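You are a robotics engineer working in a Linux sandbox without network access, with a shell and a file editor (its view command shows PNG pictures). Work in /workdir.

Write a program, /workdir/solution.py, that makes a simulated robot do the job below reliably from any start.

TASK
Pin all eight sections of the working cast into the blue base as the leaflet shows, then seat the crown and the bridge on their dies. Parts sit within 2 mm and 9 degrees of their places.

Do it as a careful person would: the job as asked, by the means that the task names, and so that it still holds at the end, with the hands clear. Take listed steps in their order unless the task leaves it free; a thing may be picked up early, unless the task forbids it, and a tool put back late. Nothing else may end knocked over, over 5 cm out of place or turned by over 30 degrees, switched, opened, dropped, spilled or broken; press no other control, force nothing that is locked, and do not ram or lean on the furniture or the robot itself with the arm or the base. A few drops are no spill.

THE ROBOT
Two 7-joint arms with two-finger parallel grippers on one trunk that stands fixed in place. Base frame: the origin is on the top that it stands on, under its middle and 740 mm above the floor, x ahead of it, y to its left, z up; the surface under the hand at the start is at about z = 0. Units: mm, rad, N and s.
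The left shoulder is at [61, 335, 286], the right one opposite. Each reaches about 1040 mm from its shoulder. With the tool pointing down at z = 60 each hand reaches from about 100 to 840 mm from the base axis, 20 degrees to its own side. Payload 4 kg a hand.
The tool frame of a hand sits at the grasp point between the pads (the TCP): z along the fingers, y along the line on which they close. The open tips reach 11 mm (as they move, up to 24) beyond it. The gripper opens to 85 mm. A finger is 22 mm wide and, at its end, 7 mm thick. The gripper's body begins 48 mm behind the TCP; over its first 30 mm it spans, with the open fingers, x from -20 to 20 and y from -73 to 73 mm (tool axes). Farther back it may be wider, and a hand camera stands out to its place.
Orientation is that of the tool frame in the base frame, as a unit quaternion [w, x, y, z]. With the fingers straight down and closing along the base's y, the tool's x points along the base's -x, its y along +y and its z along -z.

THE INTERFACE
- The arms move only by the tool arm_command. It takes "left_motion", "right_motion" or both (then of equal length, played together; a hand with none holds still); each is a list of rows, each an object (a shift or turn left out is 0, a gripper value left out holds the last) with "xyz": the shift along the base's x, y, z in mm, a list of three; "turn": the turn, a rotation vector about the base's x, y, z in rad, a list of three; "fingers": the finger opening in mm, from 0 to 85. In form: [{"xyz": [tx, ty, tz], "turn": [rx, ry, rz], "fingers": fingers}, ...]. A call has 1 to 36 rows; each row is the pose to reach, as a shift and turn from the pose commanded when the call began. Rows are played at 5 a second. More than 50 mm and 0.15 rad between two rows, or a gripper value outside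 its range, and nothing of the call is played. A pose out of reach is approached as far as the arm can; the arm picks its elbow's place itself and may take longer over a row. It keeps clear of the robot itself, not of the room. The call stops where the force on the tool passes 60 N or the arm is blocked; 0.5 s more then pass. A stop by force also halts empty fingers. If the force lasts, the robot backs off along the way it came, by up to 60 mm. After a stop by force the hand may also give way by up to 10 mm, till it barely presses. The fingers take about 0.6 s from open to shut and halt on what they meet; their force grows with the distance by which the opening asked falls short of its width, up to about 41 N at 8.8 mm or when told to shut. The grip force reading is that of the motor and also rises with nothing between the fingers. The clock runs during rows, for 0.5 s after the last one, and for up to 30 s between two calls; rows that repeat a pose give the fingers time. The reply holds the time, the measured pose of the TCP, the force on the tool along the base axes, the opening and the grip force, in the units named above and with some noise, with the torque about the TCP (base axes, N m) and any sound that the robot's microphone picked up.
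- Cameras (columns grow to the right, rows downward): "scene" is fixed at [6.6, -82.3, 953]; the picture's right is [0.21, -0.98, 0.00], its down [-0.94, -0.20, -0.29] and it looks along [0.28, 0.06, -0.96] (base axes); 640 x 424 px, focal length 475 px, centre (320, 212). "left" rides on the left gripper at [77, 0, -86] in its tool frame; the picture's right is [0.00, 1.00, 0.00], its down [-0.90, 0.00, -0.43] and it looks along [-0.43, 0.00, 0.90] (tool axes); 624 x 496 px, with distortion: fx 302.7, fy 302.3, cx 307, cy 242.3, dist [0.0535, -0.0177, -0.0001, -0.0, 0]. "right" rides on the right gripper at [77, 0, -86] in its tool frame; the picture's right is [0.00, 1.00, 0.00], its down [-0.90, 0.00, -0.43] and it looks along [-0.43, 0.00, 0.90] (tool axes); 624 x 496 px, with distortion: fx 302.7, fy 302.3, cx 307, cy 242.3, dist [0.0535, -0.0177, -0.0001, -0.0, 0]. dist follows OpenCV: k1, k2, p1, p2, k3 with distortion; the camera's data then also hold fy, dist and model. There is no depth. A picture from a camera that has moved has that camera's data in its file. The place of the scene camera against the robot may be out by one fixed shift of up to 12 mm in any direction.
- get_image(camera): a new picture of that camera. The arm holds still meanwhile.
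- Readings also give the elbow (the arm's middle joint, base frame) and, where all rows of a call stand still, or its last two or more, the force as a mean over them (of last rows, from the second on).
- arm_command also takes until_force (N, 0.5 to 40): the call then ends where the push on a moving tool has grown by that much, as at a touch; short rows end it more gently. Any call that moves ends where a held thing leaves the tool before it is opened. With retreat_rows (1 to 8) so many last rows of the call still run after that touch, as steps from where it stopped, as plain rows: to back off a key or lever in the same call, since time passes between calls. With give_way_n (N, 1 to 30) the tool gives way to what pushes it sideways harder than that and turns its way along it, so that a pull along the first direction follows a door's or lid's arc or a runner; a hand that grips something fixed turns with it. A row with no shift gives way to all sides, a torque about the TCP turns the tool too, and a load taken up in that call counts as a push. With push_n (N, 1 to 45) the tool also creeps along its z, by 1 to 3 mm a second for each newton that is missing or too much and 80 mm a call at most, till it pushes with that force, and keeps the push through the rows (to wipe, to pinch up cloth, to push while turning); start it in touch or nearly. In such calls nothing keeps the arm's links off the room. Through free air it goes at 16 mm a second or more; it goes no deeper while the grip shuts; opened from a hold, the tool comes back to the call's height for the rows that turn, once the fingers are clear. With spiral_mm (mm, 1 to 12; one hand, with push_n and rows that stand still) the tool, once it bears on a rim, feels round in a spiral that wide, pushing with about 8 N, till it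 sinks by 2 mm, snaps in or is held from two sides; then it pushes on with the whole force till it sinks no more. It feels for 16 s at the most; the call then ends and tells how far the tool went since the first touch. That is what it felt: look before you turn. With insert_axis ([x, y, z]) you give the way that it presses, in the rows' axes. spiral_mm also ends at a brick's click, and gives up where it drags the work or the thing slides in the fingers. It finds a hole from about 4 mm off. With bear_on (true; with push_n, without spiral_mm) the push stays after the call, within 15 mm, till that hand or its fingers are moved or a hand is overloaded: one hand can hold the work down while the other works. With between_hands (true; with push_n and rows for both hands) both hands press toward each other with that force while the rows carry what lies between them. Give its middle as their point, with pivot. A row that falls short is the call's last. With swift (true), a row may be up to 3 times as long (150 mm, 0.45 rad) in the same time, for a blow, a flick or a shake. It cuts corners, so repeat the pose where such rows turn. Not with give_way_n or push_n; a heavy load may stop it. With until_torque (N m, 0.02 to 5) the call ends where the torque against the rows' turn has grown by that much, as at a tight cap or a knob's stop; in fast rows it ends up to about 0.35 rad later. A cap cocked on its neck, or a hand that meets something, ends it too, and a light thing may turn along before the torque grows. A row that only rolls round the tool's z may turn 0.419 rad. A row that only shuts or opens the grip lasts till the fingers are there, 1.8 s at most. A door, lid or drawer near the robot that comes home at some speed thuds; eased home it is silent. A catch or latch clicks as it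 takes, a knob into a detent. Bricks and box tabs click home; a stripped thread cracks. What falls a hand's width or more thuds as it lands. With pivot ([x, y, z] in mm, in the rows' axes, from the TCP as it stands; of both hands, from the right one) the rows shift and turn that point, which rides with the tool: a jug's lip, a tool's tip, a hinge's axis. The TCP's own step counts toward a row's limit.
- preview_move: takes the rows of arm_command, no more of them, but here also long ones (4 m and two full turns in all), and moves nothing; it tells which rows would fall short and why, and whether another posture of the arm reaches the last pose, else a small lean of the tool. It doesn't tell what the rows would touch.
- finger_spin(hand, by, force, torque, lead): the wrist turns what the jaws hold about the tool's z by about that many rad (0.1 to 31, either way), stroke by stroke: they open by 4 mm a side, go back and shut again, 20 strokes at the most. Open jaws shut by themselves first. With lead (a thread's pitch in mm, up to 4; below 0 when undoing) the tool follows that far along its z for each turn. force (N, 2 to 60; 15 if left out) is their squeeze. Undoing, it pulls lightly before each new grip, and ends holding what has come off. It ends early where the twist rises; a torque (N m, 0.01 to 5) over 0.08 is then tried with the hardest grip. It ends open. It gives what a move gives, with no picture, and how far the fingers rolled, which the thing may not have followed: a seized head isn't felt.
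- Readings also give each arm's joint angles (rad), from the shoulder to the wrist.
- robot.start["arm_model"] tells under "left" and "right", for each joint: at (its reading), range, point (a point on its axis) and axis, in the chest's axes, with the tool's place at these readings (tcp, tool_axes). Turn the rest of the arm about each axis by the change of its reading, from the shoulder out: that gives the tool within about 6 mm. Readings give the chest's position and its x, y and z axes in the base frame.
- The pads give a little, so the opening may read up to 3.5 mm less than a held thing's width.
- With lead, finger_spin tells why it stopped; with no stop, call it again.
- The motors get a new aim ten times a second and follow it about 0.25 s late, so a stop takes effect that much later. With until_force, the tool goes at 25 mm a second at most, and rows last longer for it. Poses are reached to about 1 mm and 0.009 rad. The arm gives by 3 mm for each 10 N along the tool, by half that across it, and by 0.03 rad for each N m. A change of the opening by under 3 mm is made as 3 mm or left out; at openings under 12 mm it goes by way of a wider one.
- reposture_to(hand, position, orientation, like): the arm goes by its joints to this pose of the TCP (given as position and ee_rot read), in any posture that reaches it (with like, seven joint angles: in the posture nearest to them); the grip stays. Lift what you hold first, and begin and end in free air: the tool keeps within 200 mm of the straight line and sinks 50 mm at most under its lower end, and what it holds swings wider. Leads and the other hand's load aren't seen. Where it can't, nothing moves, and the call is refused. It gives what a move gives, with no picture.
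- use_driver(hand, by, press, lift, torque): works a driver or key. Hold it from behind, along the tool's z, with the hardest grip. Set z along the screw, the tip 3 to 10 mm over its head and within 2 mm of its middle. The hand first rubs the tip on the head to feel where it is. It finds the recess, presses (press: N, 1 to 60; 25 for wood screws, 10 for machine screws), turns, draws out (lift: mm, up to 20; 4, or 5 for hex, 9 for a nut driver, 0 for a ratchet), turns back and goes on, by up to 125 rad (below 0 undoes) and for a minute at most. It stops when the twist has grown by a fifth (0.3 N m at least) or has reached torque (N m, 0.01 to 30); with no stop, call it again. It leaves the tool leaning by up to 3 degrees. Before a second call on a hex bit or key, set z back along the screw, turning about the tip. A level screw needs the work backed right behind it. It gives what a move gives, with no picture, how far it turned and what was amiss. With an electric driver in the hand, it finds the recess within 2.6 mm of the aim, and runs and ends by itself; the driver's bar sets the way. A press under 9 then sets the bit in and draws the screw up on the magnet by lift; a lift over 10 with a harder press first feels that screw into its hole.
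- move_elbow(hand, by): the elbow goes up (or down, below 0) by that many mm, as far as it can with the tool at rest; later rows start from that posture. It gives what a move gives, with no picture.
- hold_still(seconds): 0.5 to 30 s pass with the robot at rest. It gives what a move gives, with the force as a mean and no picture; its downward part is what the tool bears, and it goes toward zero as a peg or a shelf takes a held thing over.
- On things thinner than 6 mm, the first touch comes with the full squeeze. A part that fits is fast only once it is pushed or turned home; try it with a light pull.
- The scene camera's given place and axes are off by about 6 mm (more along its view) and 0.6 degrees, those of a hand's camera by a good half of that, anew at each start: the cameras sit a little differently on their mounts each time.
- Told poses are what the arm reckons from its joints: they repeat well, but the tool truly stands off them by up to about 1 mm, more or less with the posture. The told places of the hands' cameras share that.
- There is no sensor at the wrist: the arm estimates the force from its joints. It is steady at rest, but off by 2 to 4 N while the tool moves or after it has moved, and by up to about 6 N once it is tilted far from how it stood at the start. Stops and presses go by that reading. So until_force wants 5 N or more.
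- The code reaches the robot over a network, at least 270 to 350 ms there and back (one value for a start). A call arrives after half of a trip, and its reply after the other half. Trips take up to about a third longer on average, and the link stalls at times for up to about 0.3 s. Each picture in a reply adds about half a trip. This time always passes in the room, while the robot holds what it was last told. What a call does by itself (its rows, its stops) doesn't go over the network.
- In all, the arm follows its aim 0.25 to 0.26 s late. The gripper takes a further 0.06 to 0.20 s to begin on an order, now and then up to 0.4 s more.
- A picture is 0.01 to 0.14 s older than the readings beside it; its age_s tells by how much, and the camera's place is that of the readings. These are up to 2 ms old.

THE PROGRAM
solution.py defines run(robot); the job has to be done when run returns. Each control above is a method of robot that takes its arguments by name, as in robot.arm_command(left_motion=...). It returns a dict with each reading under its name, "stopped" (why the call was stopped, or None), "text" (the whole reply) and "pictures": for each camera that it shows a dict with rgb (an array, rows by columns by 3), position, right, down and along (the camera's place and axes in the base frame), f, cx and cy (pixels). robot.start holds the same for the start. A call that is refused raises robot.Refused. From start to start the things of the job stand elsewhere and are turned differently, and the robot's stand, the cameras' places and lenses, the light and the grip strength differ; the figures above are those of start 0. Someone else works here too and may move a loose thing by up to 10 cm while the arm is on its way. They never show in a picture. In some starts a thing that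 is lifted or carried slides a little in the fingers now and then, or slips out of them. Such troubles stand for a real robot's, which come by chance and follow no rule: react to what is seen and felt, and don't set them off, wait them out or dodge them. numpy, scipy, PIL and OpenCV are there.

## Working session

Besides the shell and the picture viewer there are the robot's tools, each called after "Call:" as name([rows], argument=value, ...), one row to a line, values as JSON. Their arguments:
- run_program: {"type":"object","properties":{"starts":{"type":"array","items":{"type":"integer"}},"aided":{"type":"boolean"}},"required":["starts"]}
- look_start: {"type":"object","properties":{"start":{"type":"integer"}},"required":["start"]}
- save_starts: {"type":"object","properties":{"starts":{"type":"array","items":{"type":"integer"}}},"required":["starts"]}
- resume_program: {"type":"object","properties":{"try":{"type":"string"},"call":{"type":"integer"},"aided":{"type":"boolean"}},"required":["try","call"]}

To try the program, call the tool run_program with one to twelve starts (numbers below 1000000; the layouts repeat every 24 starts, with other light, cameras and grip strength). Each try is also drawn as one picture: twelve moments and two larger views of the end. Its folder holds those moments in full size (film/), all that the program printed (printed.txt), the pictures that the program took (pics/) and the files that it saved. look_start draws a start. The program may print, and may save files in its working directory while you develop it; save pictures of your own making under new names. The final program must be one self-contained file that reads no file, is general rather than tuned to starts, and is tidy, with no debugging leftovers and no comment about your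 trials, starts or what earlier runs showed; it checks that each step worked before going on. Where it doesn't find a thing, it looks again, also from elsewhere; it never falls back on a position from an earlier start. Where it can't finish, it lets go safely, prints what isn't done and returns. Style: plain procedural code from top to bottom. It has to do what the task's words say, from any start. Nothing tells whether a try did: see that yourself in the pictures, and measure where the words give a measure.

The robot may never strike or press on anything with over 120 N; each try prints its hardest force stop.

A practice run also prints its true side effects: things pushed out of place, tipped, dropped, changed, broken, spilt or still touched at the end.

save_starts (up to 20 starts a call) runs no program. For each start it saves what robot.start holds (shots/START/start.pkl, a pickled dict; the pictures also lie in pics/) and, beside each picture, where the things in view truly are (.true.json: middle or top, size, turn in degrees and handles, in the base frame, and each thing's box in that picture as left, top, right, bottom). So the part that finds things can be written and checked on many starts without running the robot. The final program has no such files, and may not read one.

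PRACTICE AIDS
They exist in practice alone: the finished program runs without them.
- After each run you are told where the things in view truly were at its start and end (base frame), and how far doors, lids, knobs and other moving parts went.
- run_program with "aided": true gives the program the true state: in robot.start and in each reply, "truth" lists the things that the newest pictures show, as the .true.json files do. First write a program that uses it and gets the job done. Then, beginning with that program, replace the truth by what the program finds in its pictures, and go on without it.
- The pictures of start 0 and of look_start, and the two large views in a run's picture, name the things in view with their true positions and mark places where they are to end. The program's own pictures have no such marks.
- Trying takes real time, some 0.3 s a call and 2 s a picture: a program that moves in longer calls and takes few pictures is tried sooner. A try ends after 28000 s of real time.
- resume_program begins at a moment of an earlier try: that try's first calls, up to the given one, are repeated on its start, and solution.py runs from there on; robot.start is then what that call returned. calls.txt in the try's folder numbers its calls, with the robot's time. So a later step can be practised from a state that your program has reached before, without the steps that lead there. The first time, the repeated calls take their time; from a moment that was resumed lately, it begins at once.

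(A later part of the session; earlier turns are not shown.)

```bash
cd /workdir && ls && wc -l src/*.py && cat build.py && cat src/a_geometry.py src/b_things.py
```

```text
ba0.py
ba1.py
ba2.py
ba3.py
ba4.pkl
ba4.py
ba5.py
base_fit.pkl
base_rect.pkl
build.py
dev.py
dots0.pkl
e1.py
e2.py
e3.py
e4.py
e5.py
e6.py
e7.py
edge0.py
err.py
exp
falls.pkl
falls.py
falls_fit.pkl
h0.py
h1.py
hviews.pkl
layouts.pkl
lg.py
lib0.py
lib1.py
lib2.py
mkresume.py
mksurvey.py
model0.py
mont.py
off.py
old
pics
runs
sheet.py
shots
slots.py
solution.py
src
start0
summ.py
survey.pkl
t1.py
t10.py
t11.py
t12.py
t13.py
t14.py
t15.py
t16.py
t17.py
t18.py
t19.py
t2.py
t20.py
t21.py
t22.py
t23.py
t24.py
t3.py
t4.py
t5.py
t6.py
t7.py
t8.py
t9.py
v
vh.py
vh2.py
vis0.py
  105 src/a_geometry.py
  187 src/b_things.py
  384 src/c_vision.py
  137 src/c_z_loose.py
  257 src/d_motion.py
  152 src/e_job.py
  389 src/f_job.py
   31 src/z_dev.py
 1642 total
import sys,glob
dev='final' not in sys.argv
s=''.join(open(f).read() for f in sorted(glob.glob('/workdir/src/*.py')) if dev or 'z_dev' not in f)
if not dev: s=''.join(l for l in s.splitlines(True) if not l.strip().startswith(('trace(','trace_move(')))
if dev: open('/workdir/dev.py','w').write(s)
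for a in sys.argv[1:]:
    if a.endswith('.py'): s+='\n'+open(a).read()
open('/workdir/solution.py','w').write(s)
"""Pins the eight sections of a working cast into its base, then seats bridge and crown.

Lengths are in mm and angles in rad. A pose is a 4 x 4 matrix; without a word
on its frame it is given in the robot's base frame.
"""
from types import SimpleNamespace

import cv2
import numpy as np
from scipy.interpolate import CubicSpline
from scipy.optimize import least_squares
from scipy.spatial import ConvexHull, KDTree
from scipy.spatial.transform import Rotation

state = SimpleNamespace()


# ---------------------------------------------------------------- poses

def shift(x=0.0, y=0.0, z=0.0):
    pose = np.eye(4)
    pose[:3, 3] = x, y, z
    return pose


def turn(x=0.0, y=0.0, z=0.0):
    """The pose that turns by the rotation vector (x, y, z)."""
    pose = np.eye(4)
    pose[:3, :3] = cv2.Rodrigues(np.array([x, y, z], float))[0]
    return pose


def nudge(six):
    return shift(*six[:3]) @ turn(*six[3:])


def level(x, y, z, yaw):
    return shift(x, y, z) @ turn(z=yaw)


def inverse(pose):
    return np.linalg.inv(pose)


def moved(pose, points):
    return np.asarray(points, float) @ pose[:3, :3].T + pose[:3, 3]


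def rotation_vector(pose):
    return Rotation.from_matrix(pose[:3, :3]).as_rotvec()


def yaw_of(pose):
    return np.arctan2(pose[1, 0], pose[0, 0])


def wrapped(angle):
    return (angle + np.pi) % (2 * np.pi) - np.pi


def distance(one, other):
    return np.linalg.norm(one[:3, 3] - other[:3, 3])


def angle(one, other):
    return np.linalg.norm(rotation_vector(one @ inverse(other)))


def at_height(pose, z):
    return shift(z=z - pose[2, 3]) @ pose


def between(start, goal, share):
    pose = turn(*share * rotation_vector(goal @ inverse(start))) @ start
    pose[:3, 3] = start[:3, 3] + share * (goal - start)[:3, 3]
    return pose


# ---------------------------------------------------------------- shapes
# A body is a convex solid, given by its corners.

def box(middle, size):
    corners = np.array([(x, y, z) for x in (-1, 1) for y in (-1, 1) for z in (-1, 1)])
    return middle + corners * np.array(size) / 2


def loft(*rings, power=2.0, count=16):
    """The body through level rings (half x, half y, z, y of the middle); a power over 2 squares them."""
    around = np.arange(count) * 2 * np.pi / count
    unit = np.c_[np.cos(around), np.sin(around)]
    unit /= np.linalg.norm(unit, power, axis=1, keepdims=True)
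    return np.vstack([np.c_[unit * (a, b) + (0, y), np.full(count, z)] for a, b, z, y in rings])


def skin(bodies, step):
    """Points all over the faces of bodies, about a step apart."""
    points = []
    for body in bodies:
        for corners in body[ConvexHull(body).simplices]:
            count = 1 + int(np.linalg.norm(corners - np.roll(corners, 1, 0), axis=1).max() / step)
            near, far = np.triu_indices(count + 1)
            points.append(np.c_[near, far - near, count - far] @ corners / count)
    points = np.vstack(points)
    return points[np.unique(np.round(points / step), axis=0, return_index=True)[1]]


# ---------------------------------------------------------------- the things
# The base's frame lies on its top, midway between the red and the green dot, with the
# front teeth toward -y. A holder's frame lies on the table under its middle. A part's
# frame lies level with the underside of the blocks, midway between its pins, with x along
# the arch and the cheek side toward -y. Teeth count from the front, those at -x below zero.

BASE_TOP = 62.0
HOLDER_TOP = 18.0
HOLDERS = 'left holder', 'right holder'
LEAFLET_LEAN = 0.49
BASE_RIM = np.array([(39.85, 37.65), (45.95, 9.05), (31.1, -31.65), (10.15, -46.55),
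                     (-10.15, -46.55), (-31.1, -31.65), (-45.95, 9.05), (-39.85, 37.65)], np.float32)
DOTS = np.array([(-19.08, 0, 0), (18.98, 0, 0), (14.32, -13.84, 0)])

# For each tooth: x and y of its middle, the length of arch that it takes up, half its length
# and thickness, its height, the shares of length and thickness left at its top, and its lean.
TEETH = np.array([(5.05, -35.71, 9.52, 4.59, 2.00, 25.9, 0.96, 0.43, -1.2),
                  (13.00, -32.07, 8.32, 3.61, 2.44, 24.2, 0.96, 0.36, -1.1),
                  (19.27, -26.42, 8.99, 4.15, 3.69, 25.2, 0.34, 0.10, -1.1),
                  (24.14, -19.33, 8.23, 3.73, 4.78, 22.8, 0.61, 0.77, 0.2),
                  (27.47, -11.73, 8.26, 3.68, 4.73, 22.7, 0.74, 0.77, 0.2),
                  (29.95, -2.01, 11.73, 5.48, 5.85, 22.0, 0.84, 0.80, 0.1),
                  (31.04, 9.69, 11.76, 5.50, 5.95, 22.0, 0.81, 0.75, 0.3),
                  (31.68, 21.43, 11.74, 5.41, 6.04, 22.0, 0.83, 0.71, 0.3)])
# Half widths and heights of a block's cross-section, and half the width of a saw cut.
BLOCKS = {'teeth': ((7.3, 0), (7.3, 9.35), (6.13, 14.1), (4.1, 16.4)),
          'bare': ((7.3, 0), (7.3, 9.35), (6.13, 13.0), (4.1, 14.9)),
          'die': ((7.3, 0), (7.3, 9.1), (5.8, 10.3), (4.35, 12.0))}
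SAW_CUT = 0.37
CAP_RIM = 15.15
SWIVELS = np.radians(sorted(range(-10, 11), key=abs))
PIN = np.array([(side * x, y, z) for side in (1, -1) for x, y, z in (
    (1.5, -2.2, 0), (1.0, 2.2, 0), (1.0, -1.4, -9.5), (0.65, 1.4, -9.5), (0.5, -0.8, -11), (0.35, 0.8, -11))])


def arch_curve():
    """The line through the teeth's middles, and how far along it each tooth of one half stands."""
    middles = np.vstack([TEETH[::-1, :2] * (-1, 1), TEETH[:, :2]])
    run = np.r_[0, np.cumsum(np.linalg.norm(np.diff(middles, axis=0), axis=1))]
    run -= run[-1] / 2
    return CubicSpline(run, middles, bc_type='natural'), run[len(TEETH):]


ARCH, TOOTH_RUN = arch_curve()


def on_arch(run):
    return level(*ARCH(run), 0, np.arctan2(*ARCH(run, 1)[::-1]))


def at_tooth(tooth):
    return on_arch(np.sign(tooth) * TOOTH_RUN[abs(tooth) - 1])


def tooth_bodies(tooth, ground_down):
    """A whole tooth, or the stump of a die, in the base's frame."""
    a, b, top, top_a, top_b, lean = TEETH[abs(tooth) - 1, 3:]
    if ground_down:
        rings = [[(0.63 * a, 0.68 * b, 12.0, 0), (0.82 * a, 0.84 * b, 15.85, 0)],
                 [(0.82 * a - 0.8, 0.84 * b - 0.9, 15.85, 0), (0.53 * a, 0.56 * b, 20.3, 0),
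                  (0.44 * a, 0.49 * b, 20.8, 0)]]
    else:
        rings = [[(0.81 * a, 0.88 * b, CAP_RIM, 0), (a, b, 7.65 + 0.49 * top, 0),
                  (a * (0.72 + 0.28 * top_a), b * (0.72 + 0.28 * top_b), 2.85 + 0.81 * top, 0.6 * lean),
                  (a * top_a, b * top_b, top, lean)]]
    return [moved(at_tooth(tooth), loft(*stack, power=3.7)) for stack in rings]


def pinch(points, aside=0.0, depth=np.inf):
    """Where pads that close along y meet a part's skin: the middle, the width, and the lesser area of contact."""
    across = points[(np.abs(points[:, 0] - aside) < 11) & (points[:, 2] < depth), 1]
    if len(across) < 20:
        return 0, 0, 0
    low, high = across.min(), across.max()
    return (low + high) / 2, high - low, 0.64 * min((across < low + 0.6).sum(), (across > high - 0.6).sum())


def make_part(name, kind, teeth, pins, holder, slot):
    """One part: its shape, its slot in a holder and its seat in the base.

    pins names the teeth that have a pin under them or, for a cap, a die. reach tells how far
    above its seat a part first meets the base or its dies; middle is the frame in which pads lie flat on it.
    """
    ends = np.r_[0, np.cumsum(TEETH[:, 2])]
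    cuts = [np.sign(tooth) * ends[abs(tooth) - back] for tooth in teeth for back in (0, 1)]
    runs = np.linspace(min(cuts) + SAW_CUT, max(cuts) - SAW_CUT, 2 * (1 + int(np.ptp(cuts) / 9)) + 1)
    bodies = []
    if kind != 'cap':
        profile = [(0, side * y, z) for side in (1, -1) for y, z in BLOCKS[kind]]
        bodies += [np.vstack([moved(on_arch(run), profile) for run in runs[n:n + 3]])
                   for n in range(0, len(runs) - 1, 2)]
    if kind != 'bare':
        bodies += [body for tooth in teeth for body in tooth_bodies(tooth, kind == 'die')]
    seat = between(at_tooth(pins[0]), at_tooth(pins[-1]), 0.5)
    bodies = [moved(inverse(seat), body) for body in bodies]
    points = skin(bodies, 0.8)
    waist = inverse(seat) @ on_arch(runs.mean()) @ shift(z=18.4 if kind == 'cap' else 4.7)
    frames = [waist @ turn(z=yaw) for yaw in SWIVELS]
    return SimpleNamespace(
        name=name, kind=kind, teeth=teeth, holder=holder, seat=shift(z=1.0 * (kind == 'cap')) @ seat,
        reach=4.6 if kind == 'cap' else 11.0,
        slot=shift(slot[0], slot[1] - 0.15, HOLDER_TOP - 5 * (kind == 'cap')),
        middle=min(frames, key=lambda frame: round(pinch(moved(inverse(frame), points))[1], 1)),
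        bodies=bodies, skin=points, centre=shift(*points.mean(0)), on_teeth=pins,
        pins=[] if kind == 'cap' else [moved(inverse(seat) @ at_tooth(pin), PIN) for pin in pins])


# In the order of the leaflet's steps: large sections, small sections, restorations.
PARTS = [
    make_part('two-molar section', 'teeth', (7, 8), (7, 8), 'right holder', (30, 24)),
    make_part('single molar section', 'teeth', (-7,), (-7,), 'left holder', (52, -24)),
    make_part('three-tooth section', 'teeth', (-5, -4, -3), (-5, -3), 'right holder', (52, -24)),
    make_part('incisor section', 'teeth', (-2, -1, 1, 2, 3), (-2, 3), 'left holder', (0, -24)),
    make_part('blue die', 'die', (4,), (4,), 'left holder', (-30, 24)),
    make_part('toothless section', 'bare', (5,), (5,), 'right holder', (0, -24)),
    make_part('green die', 'die', (6,), (6,), 'left holder', (-52, -24)),
    make_part('red die', 'die', (-6,), (-6,), 'right holder', (-30, 24)),
    make_part('bridge', 'cap', (4, 5, 6), (4, 6), 'right holder', (-52, -24)),
    make_part('crown', 'cap', (-6,), (-6,), 'left holder', (30, 24)),
]
# The darkest points of the pin holes, as they show from above.
HOLES = {tooth: moved(at_tooth(tooth), (0, -0.15, -0.66)) for part in PARTS for tooth in part.on_teeth}


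def holder_body():
    arc = np.radians(np.arange(0, 91, 22.5))
    rings = []
    for inset, z in (2.6, 0), (0, 2.6), (0, HOLDER_TOP - 0.65), (0.65, HOLDER_TOP - 0.02):
        corner = (64.85, 35.9) + (6 - inset) * np.c_[np.cos(arc), np.sin(arc)]
        for signs in (1, 1), (-1, 1), (1, -1), (-1, -1):
            rings.append(np.c_[corner * signs, np.full(len(arc), z)])
    return np.vstack(rings)


HOLDER = holder_body()
SLAB = np.vstack([np.c_[BASE_RIM * size, np.full(8, z)] for size, z in ((0.985, -0.02), (1, -0.7), (1, -16.2))])
STAND = [loft((radius, radius, top, -3.4), (radius, radius, bottom, -3.4), count=32)
         for radius, top, bottom in ((56.3, -16.2, -22), (28, -22, -50), (56, -50, -BASE_TOP))]
SKIN = dict(dict.fromkeys(HOLDERS, skin([HOLDER], 1.8)), base=skin([SLAB] + STAND, 1.8))


# state.place holds the poses of the base, the holders and the leaflet. state.where tells for each
# part whether it is on the base or on its holder; it is None for a part that is held or lies loose.

def parts_on(name):
    return [part for part in PARTS if state.where[part.name] == name]


def fitting(part, name):
    return part.seat if name == 'base' else part.slot


def home(part, name):
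    """The pose of a part that sits in the base or in its holder."""
    return state.place[name] @ fitting(part, name)


def centre_of(part, pose):
    return (pose @ part.centre)[:3, 3]


def bodies_of(name):
    """The base or a holder with the parts on it, in its own frame."""
    parts = [moved(fitting(part, name), body) for part in parts_on(name) for body in part.bodies]
    return [SLAB if name == 'base' else HOLDER] + parts


def all_bodies(but=None):
    """All that stands on the work place, but for the base or one holder."""
    bodies = [moved(state.place[name], body) for name in SKIN if name != but for body in bodies_of(name)]
    return bodies + [moved(state.place['base'], body) for body in STAND]


def supports():
    """The bodies on which a loose part can lie, lowest first."""
    return ([moved(state.place[name], HOLDER) for name in HOLDERS]
            + [moved(state.place['base'], body) for body in (STAND[0], SLAB)])


def ground(points):
    """The height of the table, or of what stands on it, under each point."""
    heights = np.zeros(len(points))
    for body in supports():
        sides = ConvexHull(body[:, :2]).equations
        heights[(points[:, :2] @ sides[:, :2].T + sides[:, 2]).max(1) < 0] = body[:, 2].max()
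    return heights
```

```bash
cd /workdir && cat src/c_vision.py
```

```text
# ---------------------------------------------------------------- pictures

def look(hand):
    """Takes a picture with the hand's camera."""
    return make_view(hand, state.robot.get_image(camera=hand)['pictures'][hand])


def camera_pose(picture):
    pose = shift(*picture['position'])
    pose[:3, :3] = Rotation.from_matrix(np.transpose([picture[k] for k in ('right', 'down', 'along')])).as_matrix()
    return pose


def make_view(hand, picture):
    """A picture with its camera's pose, which is tied to the tool's so that both share one frame."""
    pose = camera_pose(picture) @ inverse(state.mount[hand])
    pose[:3, 3] = tool(hand)[:3, 3]
    view = SimpleNamespace(
        hand=hand, rgb=picture['rgb'].astype(np.float32), tool=pose, mount=pose @ state.mount[hand],
        camera=pose @ state.mount[hand] @ nudge(state.camera_fix.get(hand, np.zeros(6))), dist=picture['dist'],
        focal=np.array([picture['f'], picture['fy']]), centre=np.array([picture['cx'], picture['cy']]))
    view.shade = shades(view.rgb)
    view.free = np.ones(view.rgb.shape[:2], np.float32)
    for body in finger_shapes(finger_gap(hand)):
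        hull = cv2.convexHull(project(view, moved(view.tool, body)).astype(np.int32))
        cv2.fillConvexPoly(view.free, hull, 0)
    view.free = cv2.erode(view.free, np.ones((7, 7) if hand in state.camera_fix else (21, 21)))
    return view


def finger_shapes(gap):
    """Convex bodies, in the tool's frame, that cover the gripper as its camera sees it."""
    bodies = [box((0, 0, -62), (42, 150, 26))]
    for side in 1, -1:
        tip = box((0, side * (gap / 2 + 3.7), tip_reach(gap) - 19), (22, 7.4, 38))
        link = box((0, side * (gap / 2 + 10), tip_reach(gap) - 24), (15, 10, 34))
        knuckle = box((0, side * (gap / 4 + 32), -45), (38, 52, 40))
        bodies += [tip, np.vstack([link, knuckle])]
    return bodies


def tip_reach(gap):
    """How far the fingertips stand beyond the tool's centre point."""
    return np.sqrt(57.2 ** 2 - (gap / 2 - 5.5) ** 2) - 33.2


def project(view, points, camera=None):
    """The pixels at which points show."""
    seen = moved(inverse(view.camera if camera is None else camera), points)
    flat = seen[..., :2] / np.maximum(seen[..., 2:], 1)
    square = np.minimum((flat ** 2).sum(-1, keepdims=True), 3)
    return flat * (1 + view.dist[0] * square + view.dist[1] * square ** 2) * view.focal + view.centre


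def sample(image, pixels):
    pixels = np.asarray(pixels, np.float32)
    flat = pixels.reshape(len(pixels), -1, 2)
    values = cv2.remap(image, flat[..., 0], flat[..., 1], cv2.INTER_LINEAR)
    return values.reshape(pixels.shape[:-1] + image.shape[2:])


def shades(rgb):
    """Maps from 0 to 1 of the shades that matter, judged against the light grey table."""
    logs = np.log(cv2.GaussianBlur(rgb, (0, 0), 0.7) + 12)
    light = logs.mean(2)
    bright = light > np.percentile(light, 70)
    warm = logs[..., 0] - logs[..., 2]
    warm -= np.median(warm[bright])
    light -= np.median(light[bright])
    spot = cv2.morphologyEx(light, cv2.MORPH_BLACKHAT, np.ones((9, 9)))
    tint = cv2.morphologyEx(cv2.GaussianBlur(np.maximum(warm, 0), (0, 0), 1), cv2.MORPH_TOPHAT, np.ones((41, 41)))
    return {'blue': np.clip((-warm - 0.08) / 0.2, 0, 1) * (light > -0.9),
            'yellow': np.clip((warm - 0.2) / 0.4, 0, 1) * (logs[..., 0] - logs[..., 1] < 0.75),
            'ivory': np.clip(tint / 0.1, 0, 1) * (warm < 0.35),
            'dark': np.clip((-light - 0.35) / 0.4, 0, 1),
            'spot': np.clip(spot / 0.4, 0, 1)}


# ---------------------------------------------------------------- finding things roughly
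# A pattern is a list of layers. A layer names a shade and a height, and holds points
# of the thing's own frame with weights: above zero where the shade should show.

def lattice(half_x, half_y, step=2.0):
    return np.mgrid[-half_x:half_x + 0.1:step, -half_y:half_y + 0.1:step].reshape(2, -1).T


def layer(shade, z, points, inside, weight=1.0):
    return shade, z, points, weight * (inside / max(inside.sum(), 1) - ~inside / (~inside).sum())


def under(points, name, margin, but=None):
    """Which points of the base's or a holder's plan lie within a margin of the parts on it."""
    covered = np.zeros(len(points), bool)
    for part in parts_on(name):
        if part.name != but:
            covered |= KDTree(moved(fitting(part, name), part.skin)[:, :2]).query(points)[0] < margin
    return covered


def open_marks():
    """The base's dots and those of its holes that are still open."""
    filled = [hole for part in parts_on('base') for hole in part.on_teeth]
    return np.vstack([DOTS] + [place for hole, place in HOLES.items() if hole not in filled])


def base_pattern():
    points = lattice(56, 56)
    points = points[np.hypot(*points.T) < 57]
    depth = np.array([cv2.pointPolygonTest(BASE_RIM, tuple(p), True) for p in points])
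    covered, yellow = under(points, 'base', 5), under(points, 'base', 1)
    top = points[(depth > 3) & ~covered]
    spots = (np.abs(top[:, None] - open_marks()[:, :2]) <= 2).all(2).any(1)
    pattern = [layer('blue', BASE_TOP - 5, points[~covered], depth[~covered] > 0),
               layer('spot', BASE_TOP, top, spots, 0.7 * (1 - covered[depth > 0].mean()) ** 2)]
    return pattern + [layer('yellow', BASE_TOP + 10, points, yellow, 3 * yellow.mean())] * bool(yellow.any())


def holder_pattern(name):
    points = lattice(85, 55)
    top = (np.abs(points) < (71, 42)).all(1)
    covered, yellow = under(points, name, 1), under(points, name, 1, but='bridge')
    pattern = [layer('dark', HOLDER_TOP - 8, points[~covered], top[~covered])]
    return pattern + [layer('yellow', HOLDER_TOP + 10, points[top], yellow[top])] * bool(yellow.any())


def leaflet_pattern():
    """Rows across the leaflet's sloping face, with the spans of its coloured pictures."""
    rows = [('blue', 240, [(-172, -90)]), ('blue', 205, [(-162, -100)]), ('blue', 115, [(-20, 24)]),
            ('blue', 98, [(-20, 18), (92, 170)]), ('blue', 68, [(110, 152)]),
            ('yellow', 72, [(-22, 24), (98, 110), (153, 166)]), ('yellow', 40, [(115, 146)]),
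            ('dark', 25, [(-28, 28)])]
    x = np.arange(-200.0, 201, 3)
    return [layer(shade, up * np.cos(LEAFLET_LEAN), np.c_[x, np.full(len(x), up * np.sin(LEAFLET_LEAN))],
                  np.any([(x >= a) & (x <= b) for a, b in spans], 0)) for shade, up, spans in rows]


def match(views, pattern, middle, radius, cell, yaws, avoid=()):
    """Slides and turns a pattern over the table. Gives the best score (1 at most) and pose."""
    pad = int(max(np.hypot(*points.T).max() for _, _, points, _ in pattern) / cell) + 2
    steps = np.arange(-int(radius / cell) - pad, int(radius / cell) + pad + 1) * cell
    grid = np.stack(np.meshgrid(middle[0] + steps, middle[1] + steps, [0], indexing='ij'), -1)[:, :, 0]
    maps = []
    for shade, z, _, _ in pattern:
        total = count = 0
        for view in views:
            pixels = project(view, grid + (0, 0, z))
            free = sample(view.free, pixels)
            total, count = total + free * (sample(view.shade[shade], pixels) - 0.5), count + free
        maps.append(cv2.GaussianBlur(total / np.maximum(count, 1), (0, 0), 0.8))
    places = grid[pad:-pad, pad:-pad, :2]
    barred = sum(9.0 * (np.linalg.norm(places - pose[:2, 3], axis=2) < 70) for pose in avoid)
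    best = -np.inf, None
    for yaw in yaws:
        score = -barred
        for image, (_, _, points, weights) in zip(maps, pattern):
            kernel = np.zeros((2 * pad + 1, 2 * pad + 1), np.float32)
            cells = pad + np.round(points @ turn(z=yaw)[:2, :2].T / cell).astype(int)
            np.add.at(kernel, tuple(cells.T), weights)
            score = score + cv2.matchTemplate(image, kernel, cv2.TM_CCORR)
        at = np.unravel_index(score.argmax(), score.shape)
        if score[at] > best[0]:
            best = score[at], level(*places[at], 0, yaw)
    return 2 * best[0] / sum(np.abs(weights).sum() for *_, weights in pattern), best[1]


def fan(pose, degrees, step=1.5):
    return yaw_of(pose) + np.radians(np.arange(-degrees, degrees + 0.01, step))


def search(views, pattern, doubt=9, avoid=()):
    """Looks for a pattern all over the table; its first guess of the turn may be doubt degrees out."""
    _, rough = match(views, pattern, (250, 0), 620, 5, np.radians(np.arange(0, 360, 6)), avoid)
    return match(views, pattern, rough[:2, 3], 15, 1.5, fan(rough, doubt))


# ---------------------------------------------------------------- measuring things

def hidden(points, eye, body):
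    """Which points lie in a body or behind it."""
    planes = ConvexHull(body).equations
    near, far = planes[:, :3] @ eye + planes[:, 3] - 1e-3, points @ planes[:, :3].T + planes[:, 3] - 1e-3
    crossing = near / (near - far + 1e-12)
    enter = np.where(near > 0, np.where(far < 0, crossing, 2), 0).max(1)
    return enter <= np.where((near < 0) & (far > 0), crossing, 1).min(1)


def outline(view, pose, bodies, hiding=(), step=1.5):
    """Points on the visible outlines of a thing's bodies, and their normals in the picture."""
    placed = [moved(pose, body) for body in bodies]
    points, normals, owners = [], [], []
    for number, body in enumerate(placed):
        pixels = project(view, body)
        order = cv2.convexHull(pixels.astype(np.float32), returnPoints=False)[:, 0]
        sides = np.roll(pixels[order], -1, 0) - pixels[order]
        lengths = np.linalg.norm(sides, axis=1) + 1e-9
        ends = np.cumsum(lengths)
        run = np.arange(step / 2, ends[-1], max(step, ends[-1] / 250))
        side = np.searchsorted(ends, run)
        rest = ((ends[side] - run) / lengths[side])[:, None]
        points.append(body[order[side]] * rest + body[np.roll(order, -1)[side]] * (1 - rest))
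        normals.append((sides[:, ::-1] * (1, -1) / lengths[:, None])[side])
        owners += [number] * len(run)
    points, normals, owners = np.vstack(points), np.vstack(normals), np.array(owners)
    pixels = project(view, points)
    shown = sample(view.free, pixels) > 0.99
    for number, body in enumerate(placed + list(hiding)):
        corners = project(view, body)
        near = shown & (owners != number) & ((pixels > corners.min(0) - 1) & (pixels < corners.max(0) + 1)).all(1)
        if near.any():
            shown[near] = ~hidden(points[near], view.camera[:3, 3], body)
    return moved(inverse(pose), points[shown]), normals[shown]


def edges(view, pixels, normals, reach):
    """Where along each normal the colour changes most steeply, and how clear that edge is, from 0 to 1."""
    steps = np.arange(-reach - 1.5, reach + 1.51, 0.25)
    profile = sample(view.rgb, pixels[:, None] + normals[:, None] * steps[:, None])
    change, steps = np.linalg.norm(profile[:, :-6] - profile[:, 6:], axis=2), steps[3:-3]
    peak = (change * np.exp(-0.35 * (steps / reach) ** 2)).argmax(1)
    height = change[np.arange(len(peak)), peak]
    weight = np.maximum(change - 0.6 * height[:, None], 0) * (np.abs(steps - steps[peak, None]) <= 1.5)
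    clear = np.clip(height / (7 + 0.08 * profile.mean((1, 2))) - 1, 0, 1)
    return (weight * steps).sum(1) / (weight.sum(1) + 1e-9), clear


def fit_outline(views, pose, doubt, bodies, hiding=(), reaches=(4, 2, 1.5)):
    """Moves a thing till its outlines lie on the edges in the pictures.

    doubt tells how far its pose may be out along and about its own axes. Gives the
    new pose and the share of the outlines that then lies on an edge.
    """
    change, doubt = np.zeros(6), np.array(doubt, float)
    for reach in reaches:
        now, traced = pose @ nudge(change * doubt), []
        for view in views:
            points, normals = outline(view, now, bodies, hiding)
            if len(points) >= 8:
                pixels = project(view, moved(now, points))
                offsets, clear = edges(view, pixels, normals, reach)
                traced.append((view, points, normals, pixels + normals * offsets[:, None], clear))
        if not traced:
            return pose, 0.0
        weights = np.concatenate([clear for *_, clear in traced])

        def misses(change):
            trial = pose @ nudge(change * doubt)
            return np.concatenate([((project(view, moved(trial, points)) - found) * normals).sum(1)
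                                   for view, points, normals, found, _ in traced])

        def residuals(change):
            miss = misses(change)
            return np.r_[weights * miss / np.hypot(1, miss / (0.3 * reach)), change]

        change = least_squares(residuals, change, max_nfev=12).x
    return pose @ nudge(change * doubt), np.mean((np.abs(misses(change)) < 0.7) * weights)


def base_marks(view, base):
    """The dots and open holes that show whole: their places on the base and their pixels."""
    patch = np.stack(np.meshgrid(*[np.arange(-6, 6.1, 0.25)] * 2, [0]), -1)[:, :, 0]
    cool = view.rgb[..., 1:].mean(2)
    places, pixels = [], []
    for mark in open_marks():
        grid = project(view, moved(base, patch + mark))
        values = sample(cool, grid)
        ink = np.clip((0.7 - values / max(np.percentile(values, 70), 1)) / 0.35, 0, 1)
        labels = cv2.connectedComponents((ink > 0).astype(np.uint8))[1]
        blob = (labels == labels[24, 24]) & (ink > 0)
        ring = (cv2.dilate(blob.astype(np.uint8), np.ones((7, 7))) > 0) & ~blob
        colours = sample(view.rgb, grid)[ring]
        if (8 < blob.sum() / 16 < 30 and sample(view.free, grid)[ring].min() > 0.99
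                and np.mean(colours[:, 2] < 0.85 * colours[:, 0]) < 0.03):
            places.append(mark)
            pixels.append(np.average(grid[blob], 0, ink[blob]))
    return np.reshape(places, (-1, 3)), np.reshape(pixels, (-1, 2))


def refit_base(view, hiding):
    """Sharpens the base's pose by the parts on it, its dots and its holes.

    The base is clamped fast, but the arm's own error changes a little with its posture.
    """
    last = base = state.place['base']
    if parts_on('base'):
        base = fit_outline([view], base, (0.5, 0.5, 1e-3, 1e-5, 1e-5, 0.004), bodies_of('base')[1:],
                           [moved(base, SLAB)] + hiding, (2.5, 1.5))[0]
    places, pixels = base_marks(view, base)
    doubt = np.array([0.15, 0.15, 0, 0, 0, 0.002])

    def residuals(change):
        return np.r_[(project(view, moved(base @ nudge(change * doubt), places)) - pixels).ravel() / 0.3, change]

    state.place['base'] = base @ nudge(least_squares(residuals, np.zeros(6), loss='soft_l1').x * doubt)
    trace('base', (inverse(last) @ state.place['base'])[:2, 3], round(np.degrees(yaw_of(state.place['base']) - yaw_of(last)), 2), len(places))


def locate(view, name, hiding=()):
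    """Measures where the base or a holder stands; a holder may have been moved. Tells whether it showed."""
    if name == 'base':
        refit_base(view, list(hiding))
        return True
    last, pattern = at_height(state.place[name], 0), holder_pattern(name)
    others = [state.place[other] for other in HOLDERS if other != name]
    _, rough = match([view], pattern, last[:2, 3], 130, 4, fan(last, 45, 5), others)
    _, rough = match([view], pattern, rough[:2, 3], 9, 1, fan(rough, 6))
    doubt = (2, 2, 1.5 * (1.001 - view.tool[2, 2] ** 2), 1e-5, 1e-5, 0.02)  # a slanting view mixes up height and place
    fits = [fit_outline([view], pose, doubt, bodies_of(name), all_bodies(but=name) + list(hiding), (5, 2.5, 1.5))
            for pose in (last, rough)]
    pose, share = fits[1] if fits[1][1] > fits[0][1] + 0.05 else fits[0]
    trace('locate', name, (inverse(last) @ pose)[:3, 3], round(np.degrees(yaw_of(pose) - yaw_of(last)), 2), round(fits[0][1], 2), round(fits[1][1], 2))
    if share > 0.45:
        state.place[name] = pose
    return share > 0.45


def contrast(view, poses, bodies, hiding=()):
    """For poses that are turned alike: how well a thing's outlines there part different colours."""
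    points, normals = outline(view, poses[len(poses) // 2], bodies, hiding)
    if len(points) < 8:
        return np.zeros(len(poses))
    pixels = project(view, np.array([moved(pose, points) for pose in poses]))
    step = np.log((sample(view.rgb, pixels - 1.3 * normals) + 12) / (sample(view.rgb, pixels + 1.3 * normals) + 12))
    light = step.mean(2)
    strength = np.linalg.norm(step - light[..., None], axis=2) / 0.25 + np.abs(light) / 1.5
    return (strength / (strength + 1)).mean(1)


def fit_held(view, part, held):
    """The pose of a part between the fingers, in the tool's frame, from where it was thought to be.

    One picture hardly shows how deep the part sits, so that is left as it was. The less square
    the grip, the more the part may have turned.
    """
    pads = shift(z=tip_reach(finger_gap(view.hand)) - 5)
    bodies = [moved(inverse(pads) @ held, body) for body in part.bodies + part.pins]
    slides = np.arange(-8, 8.1, 0.4)
    best = -np.inf, None
    for lean in np.radians(np.arange(-24, 25, 3)):
        poses = [view.tool @ pads @ shift(x=slide) @ turn(y=lean) for slide in slides]
        scores = contrast(view, poses, bodies) - 0.05 * np.tanh(np.hypot(slides / 2.5, lean / 0.12)) - 0.4 * lean ** 2
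        if scores.max() > best[0]:
            best = scores.max(), poses[scores.argmax()]
    askew = 0.06 * (1 - abs(held[1, 1] * held[2, 2]))
    doubt = (1, 0.2 + 5 * askew, 0.05, 0.002 + askew, 0.02, 0.01 + askew)
    pose, share = fit_outline([view], best[1], doubt, bodies, reaches=(2.5, 1.5))
    seen = inverse(view.tool) @ pose @ inverse(pads) @ held
    trace('held', (seen - held)[:3, 3], np.degrees(rotation_vector(seen @ inverse(held))), round(best[0], 2), round(share, 2))
    return seen


def sitting(views, part, name):
    """How much better a part's outlines fit if it is home than if it stands proud or is missing."""
    hiding = all_bodies()
    shares = [fit_outline(views, shift(z=z) @ home(part, name), (0.2, 0.2, 0.3, 0.005, 0.005, 0.02),
                          part.bodies, hiding, (2, 1.5))[1] for z in (0, 3, 5, 7, 9)]
    trace('sitting', part.name, len(views), np.array(shares))
    return shares[0] - max(0.33, *shares[1:])


def fit_camera(views):
    """Finds how the camera sits on its mount, and the base's pose, from views of the base.

    Gives both and the typical miss in pixels, or None if too few marks showed.
    """
    base, marked = state.place['base'], []
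    for view in views:
        _, seen = match([view], base_pattern(), base[:2, 3], 18, 1, fan(base, 3, 1))
        places, pixels = base_marks(view, seen @ shift(z=BASE_TOP))
        if len(places) >= 3:
            marked.append((view, places, pixels))
    if len(marked) < 3:
        return None
    doubt = np.r_[[5] * 3, [0.01] * 3, 10, 10, 0.2, 1e-4, 1e-4, 0.05, ([0.2] * 3 + [0.001] * 3) * len(marked)]

    def misses(change):
        fix, offset, *jitters = (change * doubt).reshape(-1, 6)
        return np.vstack([project(view, moved(base @ nudge(offset), places), view.mount @ nudge(fix + jitter))
                          - pixels for (view, places, pixels), jitter in zip(marked, jitters)]).ravel()

    change = least_squares(lambda c: np.r_[misses(c) / 0.15, c], np.zeros(len(doubt)), loss='soft_l1').x
    fix, offset = (change * doubt)[:12].reshape(2, 6)
    return fix, base @ nudge(offset), np.median(np.abs(misses(change)))
```

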